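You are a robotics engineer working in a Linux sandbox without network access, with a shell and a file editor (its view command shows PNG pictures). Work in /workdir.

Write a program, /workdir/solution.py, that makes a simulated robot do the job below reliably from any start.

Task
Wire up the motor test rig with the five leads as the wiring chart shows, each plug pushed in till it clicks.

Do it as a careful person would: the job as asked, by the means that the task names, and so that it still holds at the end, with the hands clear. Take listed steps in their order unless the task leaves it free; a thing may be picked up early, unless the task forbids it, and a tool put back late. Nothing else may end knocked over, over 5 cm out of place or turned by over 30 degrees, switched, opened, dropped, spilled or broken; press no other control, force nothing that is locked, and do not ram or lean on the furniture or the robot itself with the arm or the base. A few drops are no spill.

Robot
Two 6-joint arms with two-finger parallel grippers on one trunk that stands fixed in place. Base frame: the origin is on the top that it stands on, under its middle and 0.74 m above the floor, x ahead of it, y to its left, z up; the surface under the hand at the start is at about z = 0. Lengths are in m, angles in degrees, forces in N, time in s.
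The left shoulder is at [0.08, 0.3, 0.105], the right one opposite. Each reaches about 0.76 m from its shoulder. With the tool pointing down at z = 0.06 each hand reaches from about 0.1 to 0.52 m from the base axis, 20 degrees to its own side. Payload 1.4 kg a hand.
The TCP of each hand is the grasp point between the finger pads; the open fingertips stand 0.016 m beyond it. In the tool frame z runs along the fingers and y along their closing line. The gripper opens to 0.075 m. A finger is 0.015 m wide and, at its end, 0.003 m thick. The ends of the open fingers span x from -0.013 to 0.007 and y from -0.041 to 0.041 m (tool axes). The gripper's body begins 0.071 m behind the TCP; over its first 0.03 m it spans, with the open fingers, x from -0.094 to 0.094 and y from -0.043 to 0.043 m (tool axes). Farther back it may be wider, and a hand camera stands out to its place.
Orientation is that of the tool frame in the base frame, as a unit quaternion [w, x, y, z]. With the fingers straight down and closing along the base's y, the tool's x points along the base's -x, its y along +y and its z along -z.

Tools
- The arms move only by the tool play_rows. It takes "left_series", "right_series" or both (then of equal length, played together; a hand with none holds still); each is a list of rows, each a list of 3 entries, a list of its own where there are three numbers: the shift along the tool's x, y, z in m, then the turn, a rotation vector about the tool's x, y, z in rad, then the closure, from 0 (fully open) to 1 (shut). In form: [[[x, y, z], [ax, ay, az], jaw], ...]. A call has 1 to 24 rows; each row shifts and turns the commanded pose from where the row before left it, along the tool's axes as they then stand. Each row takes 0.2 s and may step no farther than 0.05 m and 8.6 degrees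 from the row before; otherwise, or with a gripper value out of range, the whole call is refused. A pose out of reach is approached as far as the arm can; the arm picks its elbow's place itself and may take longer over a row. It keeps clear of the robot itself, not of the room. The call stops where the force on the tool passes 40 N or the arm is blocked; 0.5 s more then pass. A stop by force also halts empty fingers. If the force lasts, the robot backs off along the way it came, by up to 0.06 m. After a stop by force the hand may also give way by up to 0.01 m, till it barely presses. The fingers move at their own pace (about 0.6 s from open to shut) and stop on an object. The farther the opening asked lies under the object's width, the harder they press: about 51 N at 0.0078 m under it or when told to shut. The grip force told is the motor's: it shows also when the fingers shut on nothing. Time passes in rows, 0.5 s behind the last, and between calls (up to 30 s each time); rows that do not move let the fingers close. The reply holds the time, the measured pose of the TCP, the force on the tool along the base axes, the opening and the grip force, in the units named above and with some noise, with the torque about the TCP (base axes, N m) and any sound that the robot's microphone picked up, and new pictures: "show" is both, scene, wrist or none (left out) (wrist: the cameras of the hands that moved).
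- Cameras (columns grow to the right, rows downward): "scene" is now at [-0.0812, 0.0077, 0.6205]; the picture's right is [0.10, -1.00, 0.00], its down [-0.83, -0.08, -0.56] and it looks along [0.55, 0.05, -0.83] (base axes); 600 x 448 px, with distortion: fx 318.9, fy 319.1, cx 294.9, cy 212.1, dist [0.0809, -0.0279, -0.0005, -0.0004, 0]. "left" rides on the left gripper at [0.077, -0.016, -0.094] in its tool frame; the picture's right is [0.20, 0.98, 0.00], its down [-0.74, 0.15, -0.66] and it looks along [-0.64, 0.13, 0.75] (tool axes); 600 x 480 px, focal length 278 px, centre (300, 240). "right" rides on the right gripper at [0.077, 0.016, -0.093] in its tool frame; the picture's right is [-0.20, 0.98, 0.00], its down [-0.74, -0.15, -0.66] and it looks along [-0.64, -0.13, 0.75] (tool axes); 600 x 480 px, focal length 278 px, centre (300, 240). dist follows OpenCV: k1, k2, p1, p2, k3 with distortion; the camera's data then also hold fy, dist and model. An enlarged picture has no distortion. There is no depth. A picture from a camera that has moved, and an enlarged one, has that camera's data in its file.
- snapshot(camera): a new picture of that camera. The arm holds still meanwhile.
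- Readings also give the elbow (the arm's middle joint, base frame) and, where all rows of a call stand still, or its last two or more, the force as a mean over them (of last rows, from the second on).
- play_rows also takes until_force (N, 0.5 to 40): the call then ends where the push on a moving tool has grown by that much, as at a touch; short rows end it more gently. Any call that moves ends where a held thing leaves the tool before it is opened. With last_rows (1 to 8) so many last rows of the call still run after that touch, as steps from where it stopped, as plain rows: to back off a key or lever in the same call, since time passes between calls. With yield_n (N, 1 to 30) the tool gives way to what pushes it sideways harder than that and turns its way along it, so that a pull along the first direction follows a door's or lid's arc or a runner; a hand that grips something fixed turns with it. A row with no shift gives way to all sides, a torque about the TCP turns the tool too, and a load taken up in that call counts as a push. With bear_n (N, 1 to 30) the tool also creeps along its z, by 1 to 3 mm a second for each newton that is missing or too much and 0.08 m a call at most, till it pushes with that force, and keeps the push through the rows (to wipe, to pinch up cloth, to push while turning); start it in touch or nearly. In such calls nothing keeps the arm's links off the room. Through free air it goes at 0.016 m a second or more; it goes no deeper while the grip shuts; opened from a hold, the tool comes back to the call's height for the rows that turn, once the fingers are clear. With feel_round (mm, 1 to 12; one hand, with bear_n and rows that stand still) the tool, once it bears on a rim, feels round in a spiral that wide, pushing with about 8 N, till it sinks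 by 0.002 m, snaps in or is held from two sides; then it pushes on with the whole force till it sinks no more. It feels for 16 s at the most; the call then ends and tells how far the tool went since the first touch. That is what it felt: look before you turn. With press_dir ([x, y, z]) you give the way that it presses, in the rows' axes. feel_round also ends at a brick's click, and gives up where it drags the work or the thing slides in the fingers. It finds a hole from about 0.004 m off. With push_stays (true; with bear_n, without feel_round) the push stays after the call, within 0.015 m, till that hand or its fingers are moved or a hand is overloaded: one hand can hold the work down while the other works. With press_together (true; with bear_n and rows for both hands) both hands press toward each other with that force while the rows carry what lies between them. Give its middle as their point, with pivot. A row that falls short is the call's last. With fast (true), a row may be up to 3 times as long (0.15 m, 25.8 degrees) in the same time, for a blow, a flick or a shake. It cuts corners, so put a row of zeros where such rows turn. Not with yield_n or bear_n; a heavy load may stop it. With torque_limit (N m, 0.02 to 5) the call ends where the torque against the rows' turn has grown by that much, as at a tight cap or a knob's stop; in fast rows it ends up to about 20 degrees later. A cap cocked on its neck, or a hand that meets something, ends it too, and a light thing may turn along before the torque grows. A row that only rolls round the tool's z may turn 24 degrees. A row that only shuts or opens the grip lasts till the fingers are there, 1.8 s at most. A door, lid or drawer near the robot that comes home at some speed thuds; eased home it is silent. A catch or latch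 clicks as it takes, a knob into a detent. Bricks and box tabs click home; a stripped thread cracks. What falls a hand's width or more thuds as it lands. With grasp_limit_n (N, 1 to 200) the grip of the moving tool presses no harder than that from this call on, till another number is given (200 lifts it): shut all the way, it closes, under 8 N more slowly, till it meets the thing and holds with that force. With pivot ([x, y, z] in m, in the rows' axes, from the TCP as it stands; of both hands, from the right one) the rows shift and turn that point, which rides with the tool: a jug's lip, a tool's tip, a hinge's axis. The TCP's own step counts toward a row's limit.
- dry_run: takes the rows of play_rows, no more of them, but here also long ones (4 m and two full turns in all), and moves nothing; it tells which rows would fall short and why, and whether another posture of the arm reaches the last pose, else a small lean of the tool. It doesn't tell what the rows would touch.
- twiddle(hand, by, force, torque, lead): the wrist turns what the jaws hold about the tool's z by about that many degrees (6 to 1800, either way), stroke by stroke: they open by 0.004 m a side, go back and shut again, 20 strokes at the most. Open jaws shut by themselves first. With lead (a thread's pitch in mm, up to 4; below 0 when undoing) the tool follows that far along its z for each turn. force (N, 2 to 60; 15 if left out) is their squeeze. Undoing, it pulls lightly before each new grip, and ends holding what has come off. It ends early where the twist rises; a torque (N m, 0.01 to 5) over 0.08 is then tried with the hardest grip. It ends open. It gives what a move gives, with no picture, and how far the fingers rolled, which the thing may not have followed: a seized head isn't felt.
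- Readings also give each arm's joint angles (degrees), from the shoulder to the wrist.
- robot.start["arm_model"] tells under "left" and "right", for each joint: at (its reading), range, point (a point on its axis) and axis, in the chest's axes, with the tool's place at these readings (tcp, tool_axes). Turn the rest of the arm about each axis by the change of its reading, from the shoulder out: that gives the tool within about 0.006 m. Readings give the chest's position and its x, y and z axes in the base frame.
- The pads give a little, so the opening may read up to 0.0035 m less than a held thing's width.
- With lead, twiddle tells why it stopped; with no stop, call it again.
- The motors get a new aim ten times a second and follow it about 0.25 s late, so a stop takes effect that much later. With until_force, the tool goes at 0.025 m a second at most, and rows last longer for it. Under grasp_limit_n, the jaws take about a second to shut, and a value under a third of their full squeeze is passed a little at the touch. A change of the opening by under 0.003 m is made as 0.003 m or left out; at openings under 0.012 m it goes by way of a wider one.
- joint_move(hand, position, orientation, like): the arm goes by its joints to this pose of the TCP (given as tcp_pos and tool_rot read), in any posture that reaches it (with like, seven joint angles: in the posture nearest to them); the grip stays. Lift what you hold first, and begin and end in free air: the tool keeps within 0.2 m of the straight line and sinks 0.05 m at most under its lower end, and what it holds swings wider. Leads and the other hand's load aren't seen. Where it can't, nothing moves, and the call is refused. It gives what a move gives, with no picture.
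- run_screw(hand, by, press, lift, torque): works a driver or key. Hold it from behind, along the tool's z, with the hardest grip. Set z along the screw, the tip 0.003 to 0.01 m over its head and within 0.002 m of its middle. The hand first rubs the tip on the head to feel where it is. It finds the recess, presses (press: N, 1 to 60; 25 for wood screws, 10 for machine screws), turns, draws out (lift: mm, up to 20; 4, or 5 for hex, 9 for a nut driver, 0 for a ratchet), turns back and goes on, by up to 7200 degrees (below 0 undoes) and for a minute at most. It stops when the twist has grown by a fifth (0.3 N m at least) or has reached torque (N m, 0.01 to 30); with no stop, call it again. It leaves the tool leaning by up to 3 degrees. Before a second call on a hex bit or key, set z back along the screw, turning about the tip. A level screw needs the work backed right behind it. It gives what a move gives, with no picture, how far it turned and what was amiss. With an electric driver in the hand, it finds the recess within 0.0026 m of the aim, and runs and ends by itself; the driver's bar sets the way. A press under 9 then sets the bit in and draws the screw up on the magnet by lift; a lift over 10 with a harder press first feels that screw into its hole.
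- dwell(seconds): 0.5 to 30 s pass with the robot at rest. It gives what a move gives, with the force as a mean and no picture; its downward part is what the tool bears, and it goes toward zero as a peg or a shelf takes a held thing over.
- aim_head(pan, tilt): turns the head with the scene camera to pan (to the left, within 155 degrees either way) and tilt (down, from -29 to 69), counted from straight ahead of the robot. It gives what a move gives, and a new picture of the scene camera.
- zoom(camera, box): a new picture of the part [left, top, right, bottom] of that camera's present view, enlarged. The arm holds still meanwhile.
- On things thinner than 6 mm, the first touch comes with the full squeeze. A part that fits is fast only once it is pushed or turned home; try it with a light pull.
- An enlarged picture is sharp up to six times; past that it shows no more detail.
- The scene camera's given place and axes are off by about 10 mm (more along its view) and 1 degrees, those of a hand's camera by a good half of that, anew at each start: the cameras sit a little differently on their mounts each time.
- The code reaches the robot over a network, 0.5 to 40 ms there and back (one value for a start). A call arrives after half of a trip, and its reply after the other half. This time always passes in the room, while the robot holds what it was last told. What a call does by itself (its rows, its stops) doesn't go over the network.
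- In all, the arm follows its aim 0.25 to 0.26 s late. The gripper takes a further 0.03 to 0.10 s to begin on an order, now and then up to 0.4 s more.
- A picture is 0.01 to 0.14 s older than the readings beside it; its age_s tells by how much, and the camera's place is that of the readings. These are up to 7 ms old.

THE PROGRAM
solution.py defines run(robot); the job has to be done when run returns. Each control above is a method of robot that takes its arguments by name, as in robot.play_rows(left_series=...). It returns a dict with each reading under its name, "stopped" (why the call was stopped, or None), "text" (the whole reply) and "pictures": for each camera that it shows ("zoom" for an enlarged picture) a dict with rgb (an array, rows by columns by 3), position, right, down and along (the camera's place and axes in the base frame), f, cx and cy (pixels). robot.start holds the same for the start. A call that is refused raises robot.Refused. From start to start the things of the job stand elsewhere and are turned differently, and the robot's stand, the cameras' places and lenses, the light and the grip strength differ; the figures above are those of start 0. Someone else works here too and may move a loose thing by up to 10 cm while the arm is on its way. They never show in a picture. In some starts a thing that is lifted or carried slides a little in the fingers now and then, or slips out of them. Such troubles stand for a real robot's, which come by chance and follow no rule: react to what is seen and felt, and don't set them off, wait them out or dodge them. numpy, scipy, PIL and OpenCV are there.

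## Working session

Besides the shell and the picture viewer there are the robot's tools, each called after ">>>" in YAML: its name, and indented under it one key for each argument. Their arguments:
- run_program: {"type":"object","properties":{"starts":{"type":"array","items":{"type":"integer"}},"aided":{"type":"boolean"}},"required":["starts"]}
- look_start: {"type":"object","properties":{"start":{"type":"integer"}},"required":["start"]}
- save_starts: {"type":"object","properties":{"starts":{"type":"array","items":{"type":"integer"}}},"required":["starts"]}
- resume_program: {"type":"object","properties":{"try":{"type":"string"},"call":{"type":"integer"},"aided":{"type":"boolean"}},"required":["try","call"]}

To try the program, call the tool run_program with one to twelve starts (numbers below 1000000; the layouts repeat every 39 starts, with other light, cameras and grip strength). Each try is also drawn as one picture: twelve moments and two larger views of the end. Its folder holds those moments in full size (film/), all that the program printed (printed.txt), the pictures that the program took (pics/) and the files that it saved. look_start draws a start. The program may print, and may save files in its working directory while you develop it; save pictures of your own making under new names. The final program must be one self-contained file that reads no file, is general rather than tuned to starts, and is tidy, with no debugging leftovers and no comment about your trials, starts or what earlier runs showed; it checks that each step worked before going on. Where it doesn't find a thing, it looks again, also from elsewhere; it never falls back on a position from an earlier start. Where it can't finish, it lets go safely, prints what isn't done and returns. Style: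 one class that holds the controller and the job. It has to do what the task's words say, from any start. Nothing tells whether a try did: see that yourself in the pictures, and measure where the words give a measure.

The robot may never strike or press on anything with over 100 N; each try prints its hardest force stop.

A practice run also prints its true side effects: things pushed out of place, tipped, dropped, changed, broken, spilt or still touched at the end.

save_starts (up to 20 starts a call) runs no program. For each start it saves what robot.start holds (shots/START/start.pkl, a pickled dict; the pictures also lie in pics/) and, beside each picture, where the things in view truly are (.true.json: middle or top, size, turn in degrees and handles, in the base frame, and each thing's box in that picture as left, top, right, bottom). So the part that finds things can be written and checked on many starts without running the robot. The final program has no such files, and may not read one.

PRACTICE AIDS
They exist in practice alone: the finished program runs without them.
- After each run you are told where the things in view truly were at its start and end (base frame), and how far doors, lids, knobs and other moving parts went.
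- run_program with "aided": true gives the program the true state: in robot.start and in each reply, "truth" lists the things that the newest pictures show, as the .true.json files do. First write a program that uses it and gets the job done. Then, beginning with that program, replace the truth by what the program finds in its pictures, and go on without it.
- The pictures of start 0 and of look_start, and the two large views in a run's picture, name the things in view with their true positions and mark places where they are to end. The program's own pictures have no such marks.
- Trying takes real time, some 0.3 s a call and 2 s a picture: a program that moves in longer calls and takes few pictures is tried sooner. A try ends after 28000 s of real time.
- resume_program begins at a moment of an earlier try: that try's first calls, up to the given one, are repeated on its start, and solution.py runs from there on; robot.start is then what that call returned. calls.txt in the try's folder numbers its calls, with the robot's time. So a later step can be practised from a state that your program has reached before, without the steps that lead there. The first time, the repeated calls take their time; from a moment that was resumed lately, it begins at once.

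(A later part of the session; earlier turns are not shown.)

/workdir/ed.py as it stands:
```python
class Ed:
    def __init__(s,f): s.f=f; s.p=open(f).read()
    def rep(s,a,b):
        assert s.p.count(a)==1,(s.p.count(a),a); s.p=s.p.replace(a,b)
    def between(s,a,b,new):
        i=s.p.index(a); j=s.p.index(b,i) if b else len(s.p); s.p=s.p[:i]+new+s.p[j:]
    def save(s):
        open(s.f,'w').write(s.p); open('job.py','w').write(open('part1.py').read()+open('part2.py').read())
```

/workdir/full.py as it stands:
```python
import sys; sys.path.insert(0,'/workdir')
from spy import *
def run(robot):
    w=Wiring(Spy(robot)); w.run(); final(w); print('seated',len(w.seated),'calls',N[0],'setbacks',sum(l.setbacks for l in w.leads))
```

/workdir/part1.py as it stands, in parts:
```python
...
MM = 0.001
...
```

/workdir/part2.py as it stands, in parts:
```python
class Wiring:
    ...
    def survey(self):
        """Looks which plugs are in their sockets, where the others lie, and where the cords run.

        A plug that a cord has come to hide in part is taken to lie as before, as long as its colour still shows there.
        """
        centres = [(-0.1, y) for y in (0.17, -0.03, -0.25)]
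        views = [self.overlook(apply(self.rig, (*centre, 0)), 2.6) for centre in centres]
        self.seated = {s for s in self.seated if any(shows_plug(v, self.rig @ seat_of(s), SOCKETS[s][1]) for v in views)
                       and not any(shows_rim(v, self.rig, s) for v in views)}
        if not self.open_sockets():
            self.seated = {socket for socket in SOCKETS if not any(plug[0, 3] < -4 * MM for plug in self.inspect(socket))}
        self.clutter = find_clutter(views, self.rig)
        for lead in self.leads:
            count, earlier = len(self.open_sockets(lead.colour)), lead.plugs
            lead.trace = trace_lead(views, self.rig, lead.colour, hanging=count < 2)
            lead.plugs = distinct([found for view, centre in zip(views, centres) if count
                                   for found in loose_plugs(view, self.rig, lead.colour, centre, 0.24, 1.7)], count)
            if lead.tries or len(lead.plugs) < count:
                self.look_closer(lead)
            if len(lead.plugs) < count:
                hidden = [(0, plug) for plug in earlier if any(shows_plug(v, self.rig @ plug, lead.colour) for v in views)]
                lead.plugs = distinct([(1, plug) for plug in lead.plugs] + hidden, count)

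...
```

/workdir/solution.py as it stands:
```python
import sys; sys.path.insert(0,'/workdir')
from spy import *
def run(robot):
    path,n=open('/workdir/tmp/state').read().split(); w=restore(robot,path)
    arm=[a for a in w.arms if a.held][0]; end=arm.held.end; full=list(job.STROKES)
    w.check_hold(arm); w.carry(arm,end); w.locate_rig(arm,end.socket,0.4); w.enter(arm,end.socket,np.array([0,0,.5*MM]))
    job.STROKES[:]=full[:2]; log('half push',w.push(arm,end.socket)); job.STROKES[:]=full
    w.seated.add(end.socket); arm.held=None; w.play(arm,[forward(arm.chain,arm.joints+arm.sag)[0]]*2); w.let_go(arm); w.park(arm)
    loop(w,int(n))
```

```bash
cd /workdir && grep -E "half|inspect tester B|SURVEY|FETCH|PRINT|CLOSER|PUSH|heard" runs/053_start79/dev.txt | cut -c1-110 | head -40
```

```text
 286 PUSH tester B False F [-14.1   0.4  -0.4]
 286 half push False
 294   inspect tester B -3.8
 295 CLOSER red ['(-4,-0,5°)']
 295 SURVEY seated 7 r(-4,-0,5°)0.1 y(-64,201,4°)0.0(-61,150,4°)0.0
 296 FETCH left red (-4,-0,5°) grip -50 1 15 to tester B
 318 CLOSER red ['(-55,-98,39°)']
 318 SURVEY seated 7 r(-55,-98,39°)0.0 y(-65,201,3°)0.0(-61,150,4°)0.0
 319 FETCH right red (-55,-98,39°) grip -24 1 30 to tester B
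 342    # ['heard: snap']
 342 PUSH tester B True F [-13.1   0.3  -1.6]
 349 SURVEY seated 8 y(-64,201,4°)0.0(-61,150,4°)0.0
 350 FETCH left yellow (-61,150,4°) grip -24 1 30 to tester POWER
 373    # ['heard: snap']
 373 PUSH tester POWER True F [-12.    0.6  -3.1]
 380 SURVEY seated 9 y(-63,203,43°)0.0
 381 FETCH left yellow (-63,203,43°) grip -24 1 30 to supply OUTPUT
 412    # ['heard: snap']
 412 PUSH supply OUTPUT True F [-11.9  -0.2  -3.3]
 423   inspect tester B -0.0
 429 SURVEY seated 10 
 436   inspect tester B -0.0
 442 SURVEY seated 10 
```

```bash
cd /workdir && python3 - <<'EOF'
from ed import Ed
e=Ed('part2.py')
e.rep('plug[0, 3] < -4 * MM for plug in self.inspect','plug[0, 3] < -3.2 * MM for plug in self.inspect')
e.save()
EOF
cp full.py solution.py
```

```text
(no output)
```

>>> run_program:
  starts: [130,131,126,94,95,97,98,99,100,102,106,107]
  aided: true

```text
start 130: the program ran to its end; ended at 570 s after 550 calls; force stops 0; side effects: none; picture: runs/054_start130/film.png
truly, at the start (base frame, m): yellow lead middle [0.237, 0.295, 0.003]; yellow plug middle [0.336, 0.285, 0.006], turned -111.0 degrees; yellow plug middle [0.318, 0.236, 0.006], turned -111.0 degrees; orange lead middle [0.228, 0.136, 0.003]; orange plug middle [0.309, 0.184, 0.006], turned -78.0 degrees; orange plug middle [0.333, 0.135, 0.006], turned -76.0 degrees; white lead middle [0.201, 0.104, 0.004]; white plug middle [0.302, 0.092, 0.005], turned -110.0 degrees; white plug middle [0.281, 0.045, 0.005], turned -114.0 degrees; blue lead middle [0.166, -0.019, 0.003]; blue plug middle [0.264, 0.001, 0.006], turned -93.0 degrees; blue plug middle [0.261, -0.05, 0.006], turned -93.0 degrees; red lead middle [0.175, -0.163, 0.003]; red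 plug middle [0.269, -0.129, 0.006], turned -86.0 degrees; red plug middle [0.273, -0.181, 0.006], turned -86.0 degrees; scrap tray middle [0.357, -0.37, 0.015], turned -90.0 degrees
truly, at the end (base frame, m): yellow lead middle [0.29, 0.233, 0.018]; yellow plug middle [0.384, 0.285, 0.036], turned -90.0 degrees; yellow plug middle [0.384, 0.182, 0.036], turned -90.0 degrees; orange lead middle [0.315, -0.013, 0.03]; orange plug middle [0.384, -0.122, 0.036], turned -90.0 degrees; orange plug middle [0.384, 0.093, 0.036], turned -90.0 degrees; white lead middle [0.29, 0.015, 0.018]; white plug middle [0.384, 0.06, 0.036], turned -90.0 degrees; white plug middle [0.384, -0.032, 0.036], turned -90.0 degrees; blue lead middle [0.304, 0.041, 0.022]; blue plug middle [0.384, 0.149, 0.036], turned -90.0 degrees; blue plug middle [0.384, -0.066, 0.036], turned -91.0 degrees; red lead middle [0.309, 0.01, 0.036]; red plug middle [0.384, -0.094, 0.036], turned -90.0 degrees; red plug middle [0.384, 0.121, 0.036], turned -90.0 degrees; wheel nut middle [0.347, -0.55, 0.094], turned -90.0 degrees
seated 10 calls 550 setbacks 1

start 131: the program ran to its end; ended at 479 s after 457 calls; force stops 0; side effects: none; picture: runs/054_start131/film.png
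truly, at the start (base frame, m): yellow lead middle [0.253, 0.315, 0.003]; yellow plug middle [0.35, 0.289, 0.006], turned -120.0 degrees; yellow plug middle [0.324, 0.244, 0.006], turned -119.0 degrees; orange lead middle [0.206, 0.1, 0.003]; orange plug middle [0.295, 0.142, 0.006], turned -79.0 degrees; orange plug middle [0.305, 0.091, 0.006], turned -79.0 degrees; white lead middle [0.184, 0.005, 0.003]; white plug middle [0.277, 0.044, 0.005], turned -82.0 degrees; white plug middle [0.283, -0.007, 0.005], turned -85.0 degrees; blue lead middle [0.147, -0.086, 0.003]; blue plug middle [0.238, -0.066, 0.006], turned -92.0 degrees; blue plug middle [0.248, -0.101, 0.006], turned -88.0 degrees; red lead middle [0.279, -0.282, 0.003]; red plug middle [0.353, -0.216, 0.006], turned -63.0 degrees; red plug middle [0.376, -0.262, 0.006], turned -63.0 degrees; scrap tray middle [0.357, -0.42, 0.015], turned -90.0 degrees
truly, at the end (base frame, m): yellow lead middle [0.29, 0.184, 0.019]; yellow plug middle [0.384, 0.235, 0.036], turned -90.0 degrees; yellow plug middle [0.384, 0.132, 0.036], turned -90.0 degrees; orange lead middle [0.315, -0.063, 0.029]; orange plug middle [0.384, -0.172, 0.036], turned -90.0 degrees; orange plug middle [0.384, 0.043, 0.036], turned -90.0 degrees; white lead middle [0.29, -0.032, 0.017]; white plug middle [0.384, 0.01, 0.036], turned -90.0 degrees; white plug middle [0.384, -0.082, 0.036], turned -90.0 degrees; blue lead middle [0.304, -0.009, 0.021]; blue plug middle [0.384, 0.099, 0.036], turned -90.0 degrees; blue plug middle [0.384, -0.116, 0.036], turned -91.0 degrees; red lead middle [0.309, -0.04, 0.032]; red plug middle [0.384, -0.144, 0.036], turned -90.0 degrees; red plug middle [0.384, 0.071, 0.036], turned -90.0 degrees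; wheel nut middle [0.347, -0.6, 0.094], turned -90.0 degrees
seated 10 calls 457 setbacks 0

start 126: the program ran to its end; ended at 633 s after 640 calls; force stops 0; side effects: none; picture: runs/054_start126/film.png
truly, at the start (base frame, m): yellow lead middle [0.229, 0.202, 0.003]; yellow plug middle [0.313, 0.255, 0.006], turned -73.0 degrees; yellow plug middle [0.329, 0.205, 0.006], turned -73.0 degrees; orange lead middle [0.2, 0.118, 0.003]; orange plug middle [0.298, 0.136, 0.006], turned -95.0 degrees; orange plug middle [0.294, 0.084, 0.006], turned -95.0 degrees; white lead middle [0.258, -0.019, 0.003]; white plug middle [0.349, 0.024, 0.005], turned -80.0 degrees; white plug middle [0.358, -0.027, 0.005], turned -80.0 degrees; blue lead middle [0.194, -0.12, 0.003]; blue plug middle [0.273, -0.059, 0.006], turned -67.0 degrees; blue plug middle [0.293, -0.107, 0.006], turned -67.0 degrees; red lead middle [0.235, -0.213, 0.003]; red plug middle [0.335, -0.2, 0.006], turned -98.0 degrees; red plug middle [0.327, -0.252, 0.006], turned -98.0 degrees; scrap tray middle [0.357, -0.42, 0.015], turned -90.0 degrees
truly, at the end (base frame, m): yellow lead middle [0.29, 0.184, 0.019]; yellow plug middle [0.384, 0.235, 0.036], turned -90.0 degrees; yellow plug middle [0.384, 0.132, 0.036], turned -90.0 degrees; orange lead middle [0.314, -0.062, 0.03]; orange plug middle [0.384, -0.172, 0.036], turned -91.0 degrees; orange plug middle [0.384, 0.043, 0.036], turned -90.0 degrees; white lead middle [0.29, -0.03, 0.017]; white plug middle [0.384, 0.01, 0.036], turned -90.0 degrees; white plug middle [0.384, -0.082, 0.036], turned -90.0 degrees; blue lead middle [0.303, -0.009, 0.023]; blue plug middle [0.384, 0.098, 0.036], turned -87.0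 degrees; blue plug middle [0.384, -0.116, 0.036], turned -91.0 degrees; red lead middle [0.309, -0.04, 0.032]; red plug middle [0.384, -0.144, 0.036], turned -90.0 degrees; red plug middle [0.384, 0.071, 0.036], turned -89.0 degrees; wheel nut middle [0.347, -0.6, 0.094], turned -90.0 degrees
seated 10 calls 640 setbacks 2

start 94: the program ran to its end; ended at 413 s after 384 calls; force stops 0; side effects: none; picture: runs/054_start94/film.png
truly, at the start (base frame, m): yellow lead middle [0.255, 0.292, 0.003]; yellow plug middle [0.354, 0.288, 0.006], turned -107.0 degrees; yellow plug middle [0.339, 0.238, 0.006], turned -107.0 degrees; orange lead middle [0.251, 0.107, 0.003]; orange plug middle [0.325, 0.173, 0.006], turned -63.0 degrees; orange plug middle [0.348, 0.126, 0.006], turned -63.0 degrees; white lead middle [0.23, -0.03, 0.003]; white plug middle [0.316, 0.022, 0.005], turned -74.0 degrees; white plug middle [0.33, -0.028, 0.005], turned -74.0 degrees; blue lead middle [0.173, -0.086, 0.004]; blue plug middle [0.271, -0.089, 0.006], turned -107.0 degrees; blue plug middle [0.26, -0.14, 0.006], turned -109.0 degrees; red lead middle [0.238, -0.26, 0.003]; red plug middle [0.319, -0.202, 0.006], turned -69.0 degrees; red plug middle [0.338, -0.25, 0.006], turned -69.0 degrees; scrap tray middle [0.357, -0.42, 0.015], turned -90.0 degrees
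truly, at the end (base frame, m): yellow lead middle [0.29, 0.183, 0.018]; yellow plug middle [0.384, 0.235, 0.036], turned -90.0 degrees; yellow plug middle [0.384, 0.132, 0.036], turned -90.0 degrees; orange lead middle [0.315, -0.063, 0.031]; orange plug middle [0.383, -0.172, 0.035], turned -91.0 degrees; orange plug middle [0.384, 0.043, 0.036], turned -90.0 degrees; white lead middle [0.29, -0.038, 0.017]; white plug middle [0.384, 0.01, 0.036], turned -90.0 degrees; white plug middle [0.384, -0.082, 0.036], turned -90.0 degrees; blue lead middle [0.303, -0.009, 0.024]; blue plug middle [0.384, 0.099, 0.036], turned -90.0 degrees; blue plug middle [0.384, -0.116, 0.036], turned -91.0 degrees; red lead middle [0.309, -0.039, 0.034]; red plug middle [0.384, -0.144, 0.036], turned -90.0 degrees; red plug middle [0.384, 0.071, 0.036], turned -90.0 degrees; wheel nut middle [0.347, -0.6, 0.094], turned -90.0 degrees
seated 10 calls 384 setbacks 0

start 95: the program ran to its end; ended at 441 s after 418 calls; force stops 0; side effects: none; picture: runs/054_start95/film.png
truly, at the start (base frame, m): yellow lead middle [0.19, 0.272, 0.003]; yellow plug middle [0.287, 0.245, 0.006], turned -120.0 degrees; yellow plug middle [0.261, 0.201, 0.006], turned -120.0 degrees; orange lead middle [0.206, 0.114, 0.005]; orange plug middle [0.291, 0.151, 0.006], turned -86.0 degrees; orange plug middle [0.311, 0.106, 0.006], turned -83.0 degrees; white lead middle [0.222, 0.082, 0.003]; white plug middle [0.316, 0.046, 0.005], turned -126.0 degrees; white plug middle [0.285, 0.004, 0.005], turned -125.0 degrees; blue lead middle [0.239, -0.088, 0.003]; blue plug middle [0.338, -0.073, 0.006], turned -96.0 degrees; blue plug middle [0.333, -0.124, 0.006], turned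 -96.0 degrees; red lead middle [0.242, -0.254, 0.003]; red plug middle [0.341, -0.239, 0.006], turned -97.0 degrees; red plug middle [0.335, -0.291, 0.006], turned -97.0 degrees; scrap tray middle [0.357, -0.42, 0.015], turned -90.0 degrees
truly, at the end (base frame, m): yellow lead middle [0.29, 0.184, 0.018]; yellow plug middle [0.384, 0.235, 0.036], turned -90.0 degrees; yellow plug middle [0.384, 0.132, 0.036], turned -90.0 degrees; orange lead middle [0.315, -0.063, 0.027]; orange plug middle [0.384, -0.172, 0.036], turned -91.0 degrees; orange plug middle [0.384, 0.043, 0.036], turned -90.0 degrees; white lead middle [0.29, -0.031, 0.018]; white plug middle [0.384, 0.01, 0.036], turned -90.0 degrees; white plug middle [0.384, -0.082, 0.036], turned -90.0 degrees; blue lead middle [0.353, -0.026, 0.042]; blue plug middle [0.383, 0.099, 0.035], turned -90.0 degrees; blue plug middle [0.384, -0.116, 0.036], turned -90.0 degrees; red lead middle [0.309, -0.04, 0.033]; red plug middle [0.384, -0.144, 0.036], turned -90.0 degrees; red plug middle [0.384, 0.071, 0.036], turned -90.0 degrees; wheel nut middle [0.347, -0.6, 0.094], turned -90.0 degrees
seated 10 calls 418 setbacks 0

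start 97: the program ran to its end; ended at 524 s after 495 calls; force stops 0; side effects: none; picture: runs/054_start97/film.png
truly, at the start (base frame, m): yellow lead middle [0.191, 0.192, 0.003]; yellow plug middle [0.29, 0.18, 0.006], turned -112.0 degrees; yellow plug middle [0.271, 0.131, 0.006], turned -112.0 degrees; orange lead middle [0.244, 0.064, 0.003]; orange plug middle [0.336, 0.102, 0.006], turned -82.0 degrees; orange plug middle [0.343, 0.051, 0.006], turned -83.0 degrees; white lead middle [0.214, 0.012, 0.004]; white plug middle [0.313, 0.011, 0.005], turned -107.0 degrees; white plug middle [0.299, -0.048, 0.005], turned -114.0 degrees; blue lead middle [0.226, -0.091, 0.003]; blue plug middle [0.326, -0.09, 0.006], turned -104.0 degrees; blue plug middle [0.313, -0.14, 0.006], turned -104.0 degrees; red lead middle [0.236, -0.334, 0.003]; red plug middle [0.307, -0.264, 0.006], turned -60.0 degrees; red plug middle [0.333, -0.309, 0.006], turned -60.0 degrees; scrap tray middle [0.357, -0.47, 0.015], turned -90.0 degrees
truly, at the end (base frame, m): yellow lead middle [0.29, 0.134, 0.018]; yellow plug middle [0.384, 0.185, 0.036], turned -90.0 degrees; yellow plug middle [0.384, 0.082, 0.036], turned -90.0 degrees; orange lead middle [0.313, -0.111, 0.031]; orange plug middle [0.383, -0.222, 0.036], turned -91.0 degrees; orange plug middle [0.384, -0.007, 0.036], turned -89.0 degrees; white lead middle [0.289, -0.082, 0.018]; white plug middle [0.381, -0.039, 0.037], turned -94.0 degrees; white plug middle [0.384, -0.132, 0.036], turned -90.0 degrees; blue lead middle [0.365, -0.072, 0.037]; blue plug middle [0.383, 0.049, 0.035], turned -91.0 degrees; blue plug middle [0.384, -0.166, 0.036], turned -90.0 degrees; red lead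 middle [0.308, -0.091, 0.033]; red plug middle [0.384, -0.194, 0.036], turned -90.0 degrees; red plug middle [0.384, 0.021, 0.036], turned -89.0 degrees; wheel nut middle [0.347, -0.65, 0.094], turned -90.0 degrees
seated 10 calls 495 setbacks 1

start 98: the program ran to its end; ended at 429 s after 407 calls; force stops 0; side effects: none; picture: runs/054_start98/film.png
truly, at the start (base frame, m): yellow lead middle [0.188, 0.093, 0.003]; yellow plug middle [0.282, 0.126, 0.006], turned -86.0 degrees; yellow plug middle [0.286, 0.074, 0.006], turned -86.0 degrees; orange lead middle [0.259, 0.083, 0.004]; orange plug middle [0.358, 0.112, 0.006], turned -97.0 degrees; orange plug middle [0.351, 0.06, 0.006], turned -97.0 degrees; white lead middle [0.215, -0.054, 0.003]; white plug middle [0.315, -0.043, 0.005], turned -99.0 degrees; white plug middle [0.307, -0.094, 0.005], turned -99.0 degrees; blue lead middle [0.248, -0.18, 0.003]; blue plug middle [0.345, -0.157, 0.006], turned -91.0 degrees; blue plug middle [0.344, -0.208, 0.006], turned -91.0 degrees; red lead middle [0.218, -0.305, 0.003]; red plug middle [0.312, -0.269, 0.006], turned -85.0 degrees; red plug middle [0.317, -0.321, 0.006], turned -85.0 degrees; scrap tray middle [0.357, -0.47, 0.015], turned -90.0 degrees
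truly, at the end (base frame, m): yellow lead middle [0.29, 0.134, 0.018]; yellow plug middle [0.384, 0.185, 0.036], turned -90.0 degrees; yellow plug middle [0.384, 0.082, 0.036], turned -90.0 degrees; orange lead middle [0.316, -0.116, 0.025]; orange plug middle [0.384, -0.222, 0.036], turned -90.0 degrees; orange plug middle [0.384, -0.007, 0.036], turned -90.0 degrees; white lead middle [0.29, -0.082, 0.018]; white plug middle [0.384, -0.04, 0.036], turned -90.0 degrees; white plug middle [0.384, -0.132, 0.036], turned -90.0 degrees; blue lead middle [0.318, -0.06, 0.026]; blue plug middle [0.384, -0.166, 0.036], turned -91.0 degrees; blue plug middle [0.384, 0.049, 0.036], turned -90.0 degrees; red lead middle [0.306, -0.089, 0.033]; red plug middle [0.384, -0.194, 0.036], turned -90.0 degrees; red plug middle [0.384, 0.021, 0.036], turned -90.0 degrees; scrap tray middle [0.357, -0.47, 0.015], turned -90.0 degrees
seated 10 calls 407 setbacks 0

start 99: the program ran to its end; ended at 535 s after 537 calls; force stops 0; side effects: none; picture: runs/054_start99/film.png
truly, at the start (base frame, m): yellow lead middle [0.258, 0.253, 0.003]; yellow plug middle [0.351, 0.29, 0.006], turned -84.0 degrees; yellow plug middle [0.357, 0.238, 0.006], turned -84.0 degrees; orange lead middle [0.206, 0.175, 0.003]; orange plug middle [0.304, 0.191, 0.006], turned -96.0 degrees; orange plug middle [0.299, 0.139, 0.006], turned -96.0 degrees; white lead middle [0.253, 0.071, 0.003]; white plug middle [0.351, 0.09, 0.005], turned -94.0 degrees; white plug middle [0.347, 0.038, 0.005], turned -94.0 degrees; blue lead middle [0.191, 0.013, 0.003]; blue plug middle [0.299, -0.018, 0.006], turned -114.0 degrees; blue plug middle [0.256, -0.038, 0.006], turned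 -105.0 degrees; red lead middle [0.204, -0.089, 0.003]; red plug middle [0.298, -0.122, 0.006], turned -121.0 degrees; red plug middle [0.268, -0.165, 0.006], turned -125.0 degrees; scrap tray middle [0.357, -0.37, 0.015], turned -90.0 degrees
truly, at the end (base frame, m): yellow lead middle [0.29, 0.234, 0.018]; yellow plug middle [0.384, 0.285, 0.036], turned -90.0 degrees; yellow plug middle [0.384, 0.182, 0.036], turned -90.0 degrees; orange lead middle [0.314, -0.013, 0.03]; orange plug middle [0.384, -0.122, 0.036], turned -91.0 degrees; orange plug middle [0.384, 0.093, 0.036], turned -89.0 degrees; white lead middle [0.29, 0.011, 0.017]; white plug middle [0.384, 0.06, 0.036], turned -90.0 degrees; white plug middle [0.384, -0.032, 0.036], turned -90.0 degrees; blue lead middle [0.303, 0.04, 0.023]; blue plug middle [0.384, 0.149, 0.036], turned -89.0 degrees; blue plug middle [0.384, -0.066, 0.036], turned -91.0 degrees; red lead middle [0.309, 0.01, 0.034]; red plug middle [0.384, -0.094, 0.036], turned -90.0 degrees; red plug middle [0.384, 0.121, 0.036], turned -90.0 degrees; wheel nut middle [0.347, -0.55, 0.094], turned -90.0 degrees
seated 10 calls 537 setbacks 3

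start 100: the program ran to its end; ended at 466 s after 444 calls; force stops 0; side effects: none; picture: runs/054_start100/film.png
truly, at the start (base frame, m): yellow lead middle [0.225, 0.207, 0.003]; yellow plug middle [0.322, 0.23, 0.006], turned -91.0 degrees; yellow plug middle [0.322, 0.178, 0.006], turned -91.0 degrees; orange lead middle [0.208, 0.128, 0.003]; orange plug middle [0.324, 0.134, 0.006], turned -94.0 degrees; orange plug middle [0.279, 0.081, 0.006], turned -100.0 degrees; white lead middle [0.234, 0.032, 0.003]; white plug middle [0.333, 0.034, 0.005], turned -102.0 degrees; white plug middle [0.323, -0.016, 0.005], turned -104.0 degrees; blue lead middle [0.216, -0.126, 0.003]; blue plug middle [0.314, -0.107, 0.006], turned -94.0 degrees; blue plug middle [0.311, -0.158, 0.006], turned -94.0 degrees; red lead middle [0.2, -0.28, 0.003]; red plug middle [0.272, -0.21, 0.006], turned -61.0 degrees; red plug middle [0.297, -0.256, 0.006], turned -61.0 degrees; scrap tray middle [0.357, -0.42, 0.015], turned -90.0 degrees
truly, at the end (base frame, m): yellow lead middle [0.29, 0.184, 0.018]; yellow plug middle [0.384, 0.235, 0.036], turned -90.0 degrees; yellow plug middle [0.384, 0.132, 0.036], turned -90.0 degrees; orange lead middle [0.315, -0.063, 0.036]; orange plug middle [0.384, -0.172, 0.036], turned -90.0 degrees; orange plug middle [0.384, 0.043, 0.036], turned -89.0 degrees; white lead middle [0.29, -0.036, 0.02]; white plug middle [0.384, 0.01, 0.036], turned -90.0 degrees; white plug middle [0.384, -0.082, 0.036], turned -90.0 degrees; blue lead middle [0.311, -0.008, 0.024]; blue plug middle [0.384, -0.116, 0.036], turned -92.0 degrees; blue plug middle [0.384, 0.099, 0.036], turned -89.0 degrees; red lead middle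 [0.31, -0.038, 0.032]; red plug middle [0.384, -0.144, 0.036], turned -90.0 degrees; red plug middle [0.384, 0.071, 0.036], turned -90.0 degrees; wheel nut middle [0.347, -0.6, 0.094], turned -90.0 degrees
seated 10 calls 444 setbacks 1

start 102: the program ran to its end; ended at 468 s after 467 calls; force stops 0; side effects: none; picture: runs/054_start102/film.png
truly, at the start (base frame, m): yellow lead middle [0.196, 0.209, 0.003]; yellow plug middle [0.293, 0.23, 0.006], turned -93.0 degrees; yellow plug middle [0.291, 0.178, 0.006], turned -93.0 degrees; orange lead middle [0.27, 0.149, 0.003]; orange plug middle [0.36, 0.193, 0.006], turned -110.0 degrees; orange plug middle [0.342, 0.145, 0.006], turned -110.0 degrees; white lead middle [0.259, -0.006, 0.003]; white plug middle [0.356, 0.015, 0.005], turned -90.0 degrees; white plug middle [0.356, -0.037, 0.005], turned -90.0 degrees; blue lead middle [0.165, -0.057, 0.003]; blue plug middle [0.265, -0.05, 0.006], turned -101.0 degrees; blue plug middle [0.255, -0.101, 0.006], turned -101.0 degrees; red lead middle [0.197, -0.17, 0.003]; red plug middle [0.297, -0.17, 0.006], turned -105.0 degrees; red plug middle [0.284, -0.22, 0.006], turned -105.0 degrees; scrap tray middle [0.357, -0.42, 0.015], turned -90.0 degrees
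truly, at the end (base frame, m): yellow lead middle [0.29, 0.184, 0.019]; yellow plug middle [0.384, 0.235, 0.036], turned -90.0 degrees; yellow plug middle [0.384, 0.132, 0.036], turned -90.0 degrees; orange lead middle [0.328, -0.072, 0.023]; orange plug middle [0.383, -0.172, 0.036], turned -89.0 degrees; orange plug middle [0.384, 0.043, 0.036], turned -90.0 degrees; white lead middle [0.29, -0.03, 0.017]; white plug middle [0.384, 0.01, 0.036], turned -90.0 degrees; white plug middle [0.384, -0.082, 0.036], turned -90.0 degrees; blue lead middle [0.303, -0.009, 0.023]; blue plug middle [0.384, 0.099, 0.036], turned -90.0 degrees; blue plug middle [0.384, -0.116, 0.036], turned -91.0 degrees; red lead middle [0.31, -0.04, 0.032]; red plug middle [0.384, -0.144, 0.036], turned -90.0 degrees; red plug middle [0.384, 0.071, 0.036], turned -90.0 degrees; wheel nut middle [0.347, -0.6, 0.094], turned -90.0 degrees
seated 10 calls 467 setbacks 1

start 106: the program ran to its end; ended at 723 s after 704 calls; force stops 1, the hardest at 40 N; side effects: none; picture: runs/054_start106/film.png
truly, at the start (base frame, m): yellow lead middle [0.189, 0.252, 0.003]; yellow plug middle [0.287, 0.233, 0.006], turned -116.0 degrees; yellow plug middle [0.264, 0.187, 0.006], turned -116.0 degrees; orange lead middle [0.235, 0.117, 0.003]; orange plug middle [0.334, 0.128, 0.006], turned -98.0 degrees; orange plug middle [0.327, 0.077, 0.006], turned -98.0 degrees; white lead middle [0.221, -0.008, 0.026]; white plug middle [0.312, 0.033, 0.008], turned 19.0 degrees; white plug middle [0.311, -0.031, 0.01], turned -13.0 degrees; blue lead middle [0.233, -0.062, 0.003]; blue plug middle [0.334, -0.096, 0.006], turned -119.0 degrees; blue plug middle [0.294, -0.135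, 0.006], turned -122.0 degrees; red lead middle [0.169, -0.15, 0.003]; red plug middle [0.265, -0.175, 0.006], turned -120.0 degrees; red plug middle [0.239, -0.22, 0.006], turned -120.0 degrees; scrap tray middle [0.357, -0.42, 0.015], turned -90.0 degrees
truly, at the end (base frame, m): yellow lead middle [0.29, 0.183, 0.018]; yellow plug middle [0.384, 0.235, 0.036], turned -90.0 degrees; yellow plug middle [0.384, 0.132, 0.036], turned -90.0 degrees; orange lead middle [0.31, -0.061, 0.036]; orange plug middle [0.384, -0.172, 0.036], turned -90.0 degrees; orange plug middle [0.384, 0.043, 0.036], turned -90.0 degrees; white lead middle [0.303, -0.037, 0.022]; white plug middle [0.384, 0.01, 0.036], turned 90.0 degrees; white plug middle [0.384, -0.081, 0.036], turned 87.0 degrees; blue lead middle [0.343, 0.0, 0.041]; blue plug middle [0.382, -0.116, 0.036], turned -92.0 degrees; blue plug middle [0.384, 0.099, 0.036], turned -88.0 degrees; red lead middle [0.315, -0.039, 0.028]; red plug middle [0.384, -0.144, 0.036], turned -90.0 degrees; red plug middle [0.384, 0.071, 0.036], turned -90.0 degrees; wheel nut middle [0.347, -0.6, 0.094], turned -90.0 degrees
seated 10 calls 704 setbacks 8

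start 107: the program ran to its end; ended at 532 s after 497 calls; force stops 0; side effects: none; picture: runs/054_start107/film.png
truly, at the start (base frame, m): yellow lead middle [0.188, 0.207, 0.004]; yellow plug middle [0.275, 0.256, 0.006], turned -77.0 degrees; yellow plug middle [0.287, 0.206, 0.006], turned -75.0 degrees; orange lead middle [0.228, 0.165, 0.003]; orange plug middle [0.326, 0.148, 0.006], turned -115.0 degrees; orange plug middle [0.303, 0.101, 0.006], turned -115.0 degrees; white lead middle [0.208, -0.043, 0.003]; white plug middle [0.291, 0.015, 0.005], turned -70.0 degrees; white plug middle [0.308, -0.034, 0.005], turned -70.0 degrees; blue lead middle [0.215, -0.156, 0.003]; blue plug middle [0.286, -0.085, 0.006], turned -59.0 degrees; blue plug middle [0.312, -0.13, 0.006], turned -60.0 degrees; red lead middle [0.2, -0.217, 0.004]; red plug middle [0.287, -0.178, 0.006], turned -80.0 degrees; red plug middle [0.302, -0.224, 0.006], turned -82.0 degrees; scrap tray middle [0.357, -0.42, 0.015], turned -90.0 degrees
truly, at the end (base frame, m): yellow lead middle [0.29, 0.184, 0.018]; yellow plug middle [0.384, 0.235, 0.036], turned -90.0 degrees; yellow plug middle [0.384, 0.132, 0.036], turned -90.0 degrees; orange lead middle [0.314, -0.063, 0.029]; orange plug middle [0.384, -0.172, 0.036], turned -90.0 degrees; orange plug middle [0.384, 0.043, 0.036], turned -90.0 degrees; white lead middle [0.29, -0.032, 0.018]; white plug middle [0.384, 0.01, 0.036], turned -90.0 degrees; white plug middle [0.384, -0.082, 0.036], turned -90.0 degrees; blue lead middle [0.338, -0.023, 0.033]; blue plug middle [0.383, 0.099, 0.036], turned -90.0 degrees; blue plug middle [0.384, -0.116, 0.036], turned -90.0 degrees; red lead middle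 [0.309, -0.04, 0.034]; red plug middle [0.384, -0.144, 0.036], turned -90.0 degrees; red plug middle [0.384, 0.071, 0.036], turned -90.0 degrees; wheel nut middle [0.347, -0.6, 0.094], turned -90.0 degrees
seated 10 calls 497 setbacks 1
```

```bash
cd /workdir; ls; wc -l job.py; ls runs | tail -15
```

```text
__pycache__
arm.py
cl.sh
dev.py
dev.txt
draw.py
ed.py
ex.py
full.py
geo.py
job.py
lay.py
lg.sh
m.png
m2.png
mont.py
part1.py
part2.py
pics
plot.py
res.py
runs
sheet.py
shots
solution.py
spy.py
start0
stuck.py
t1.py
t10.py
t11.py
t12.py
t13.py
t14.py
t15.py
t16.py
t17.py
t18.py
t19.py
t2.py
t20.py
t21.py
t22.py
t23.py
t24.py
t25.py
t26.py
t27.py
t28.py
t29.py
t3.py
t30.py
t31.py
t4.py
t5.py
t6.py
t7.py
t8.py
t9.py
t_arm.py
t_ba.py
t_box.py
t_col.py
t_fin.py
t_held.py
t_id.py
t_plug.py
t_rig.py
t_tip.py
tmp
top.py
vis.py
vis0.py
1623 job.py
051_start93
052_start79
053_start79
054_start100
054_start102
054_start106
054_start107
054_start126
054_start130
054_start131
054_start94
054_start95
054_start97
054_start98
054_start99
```

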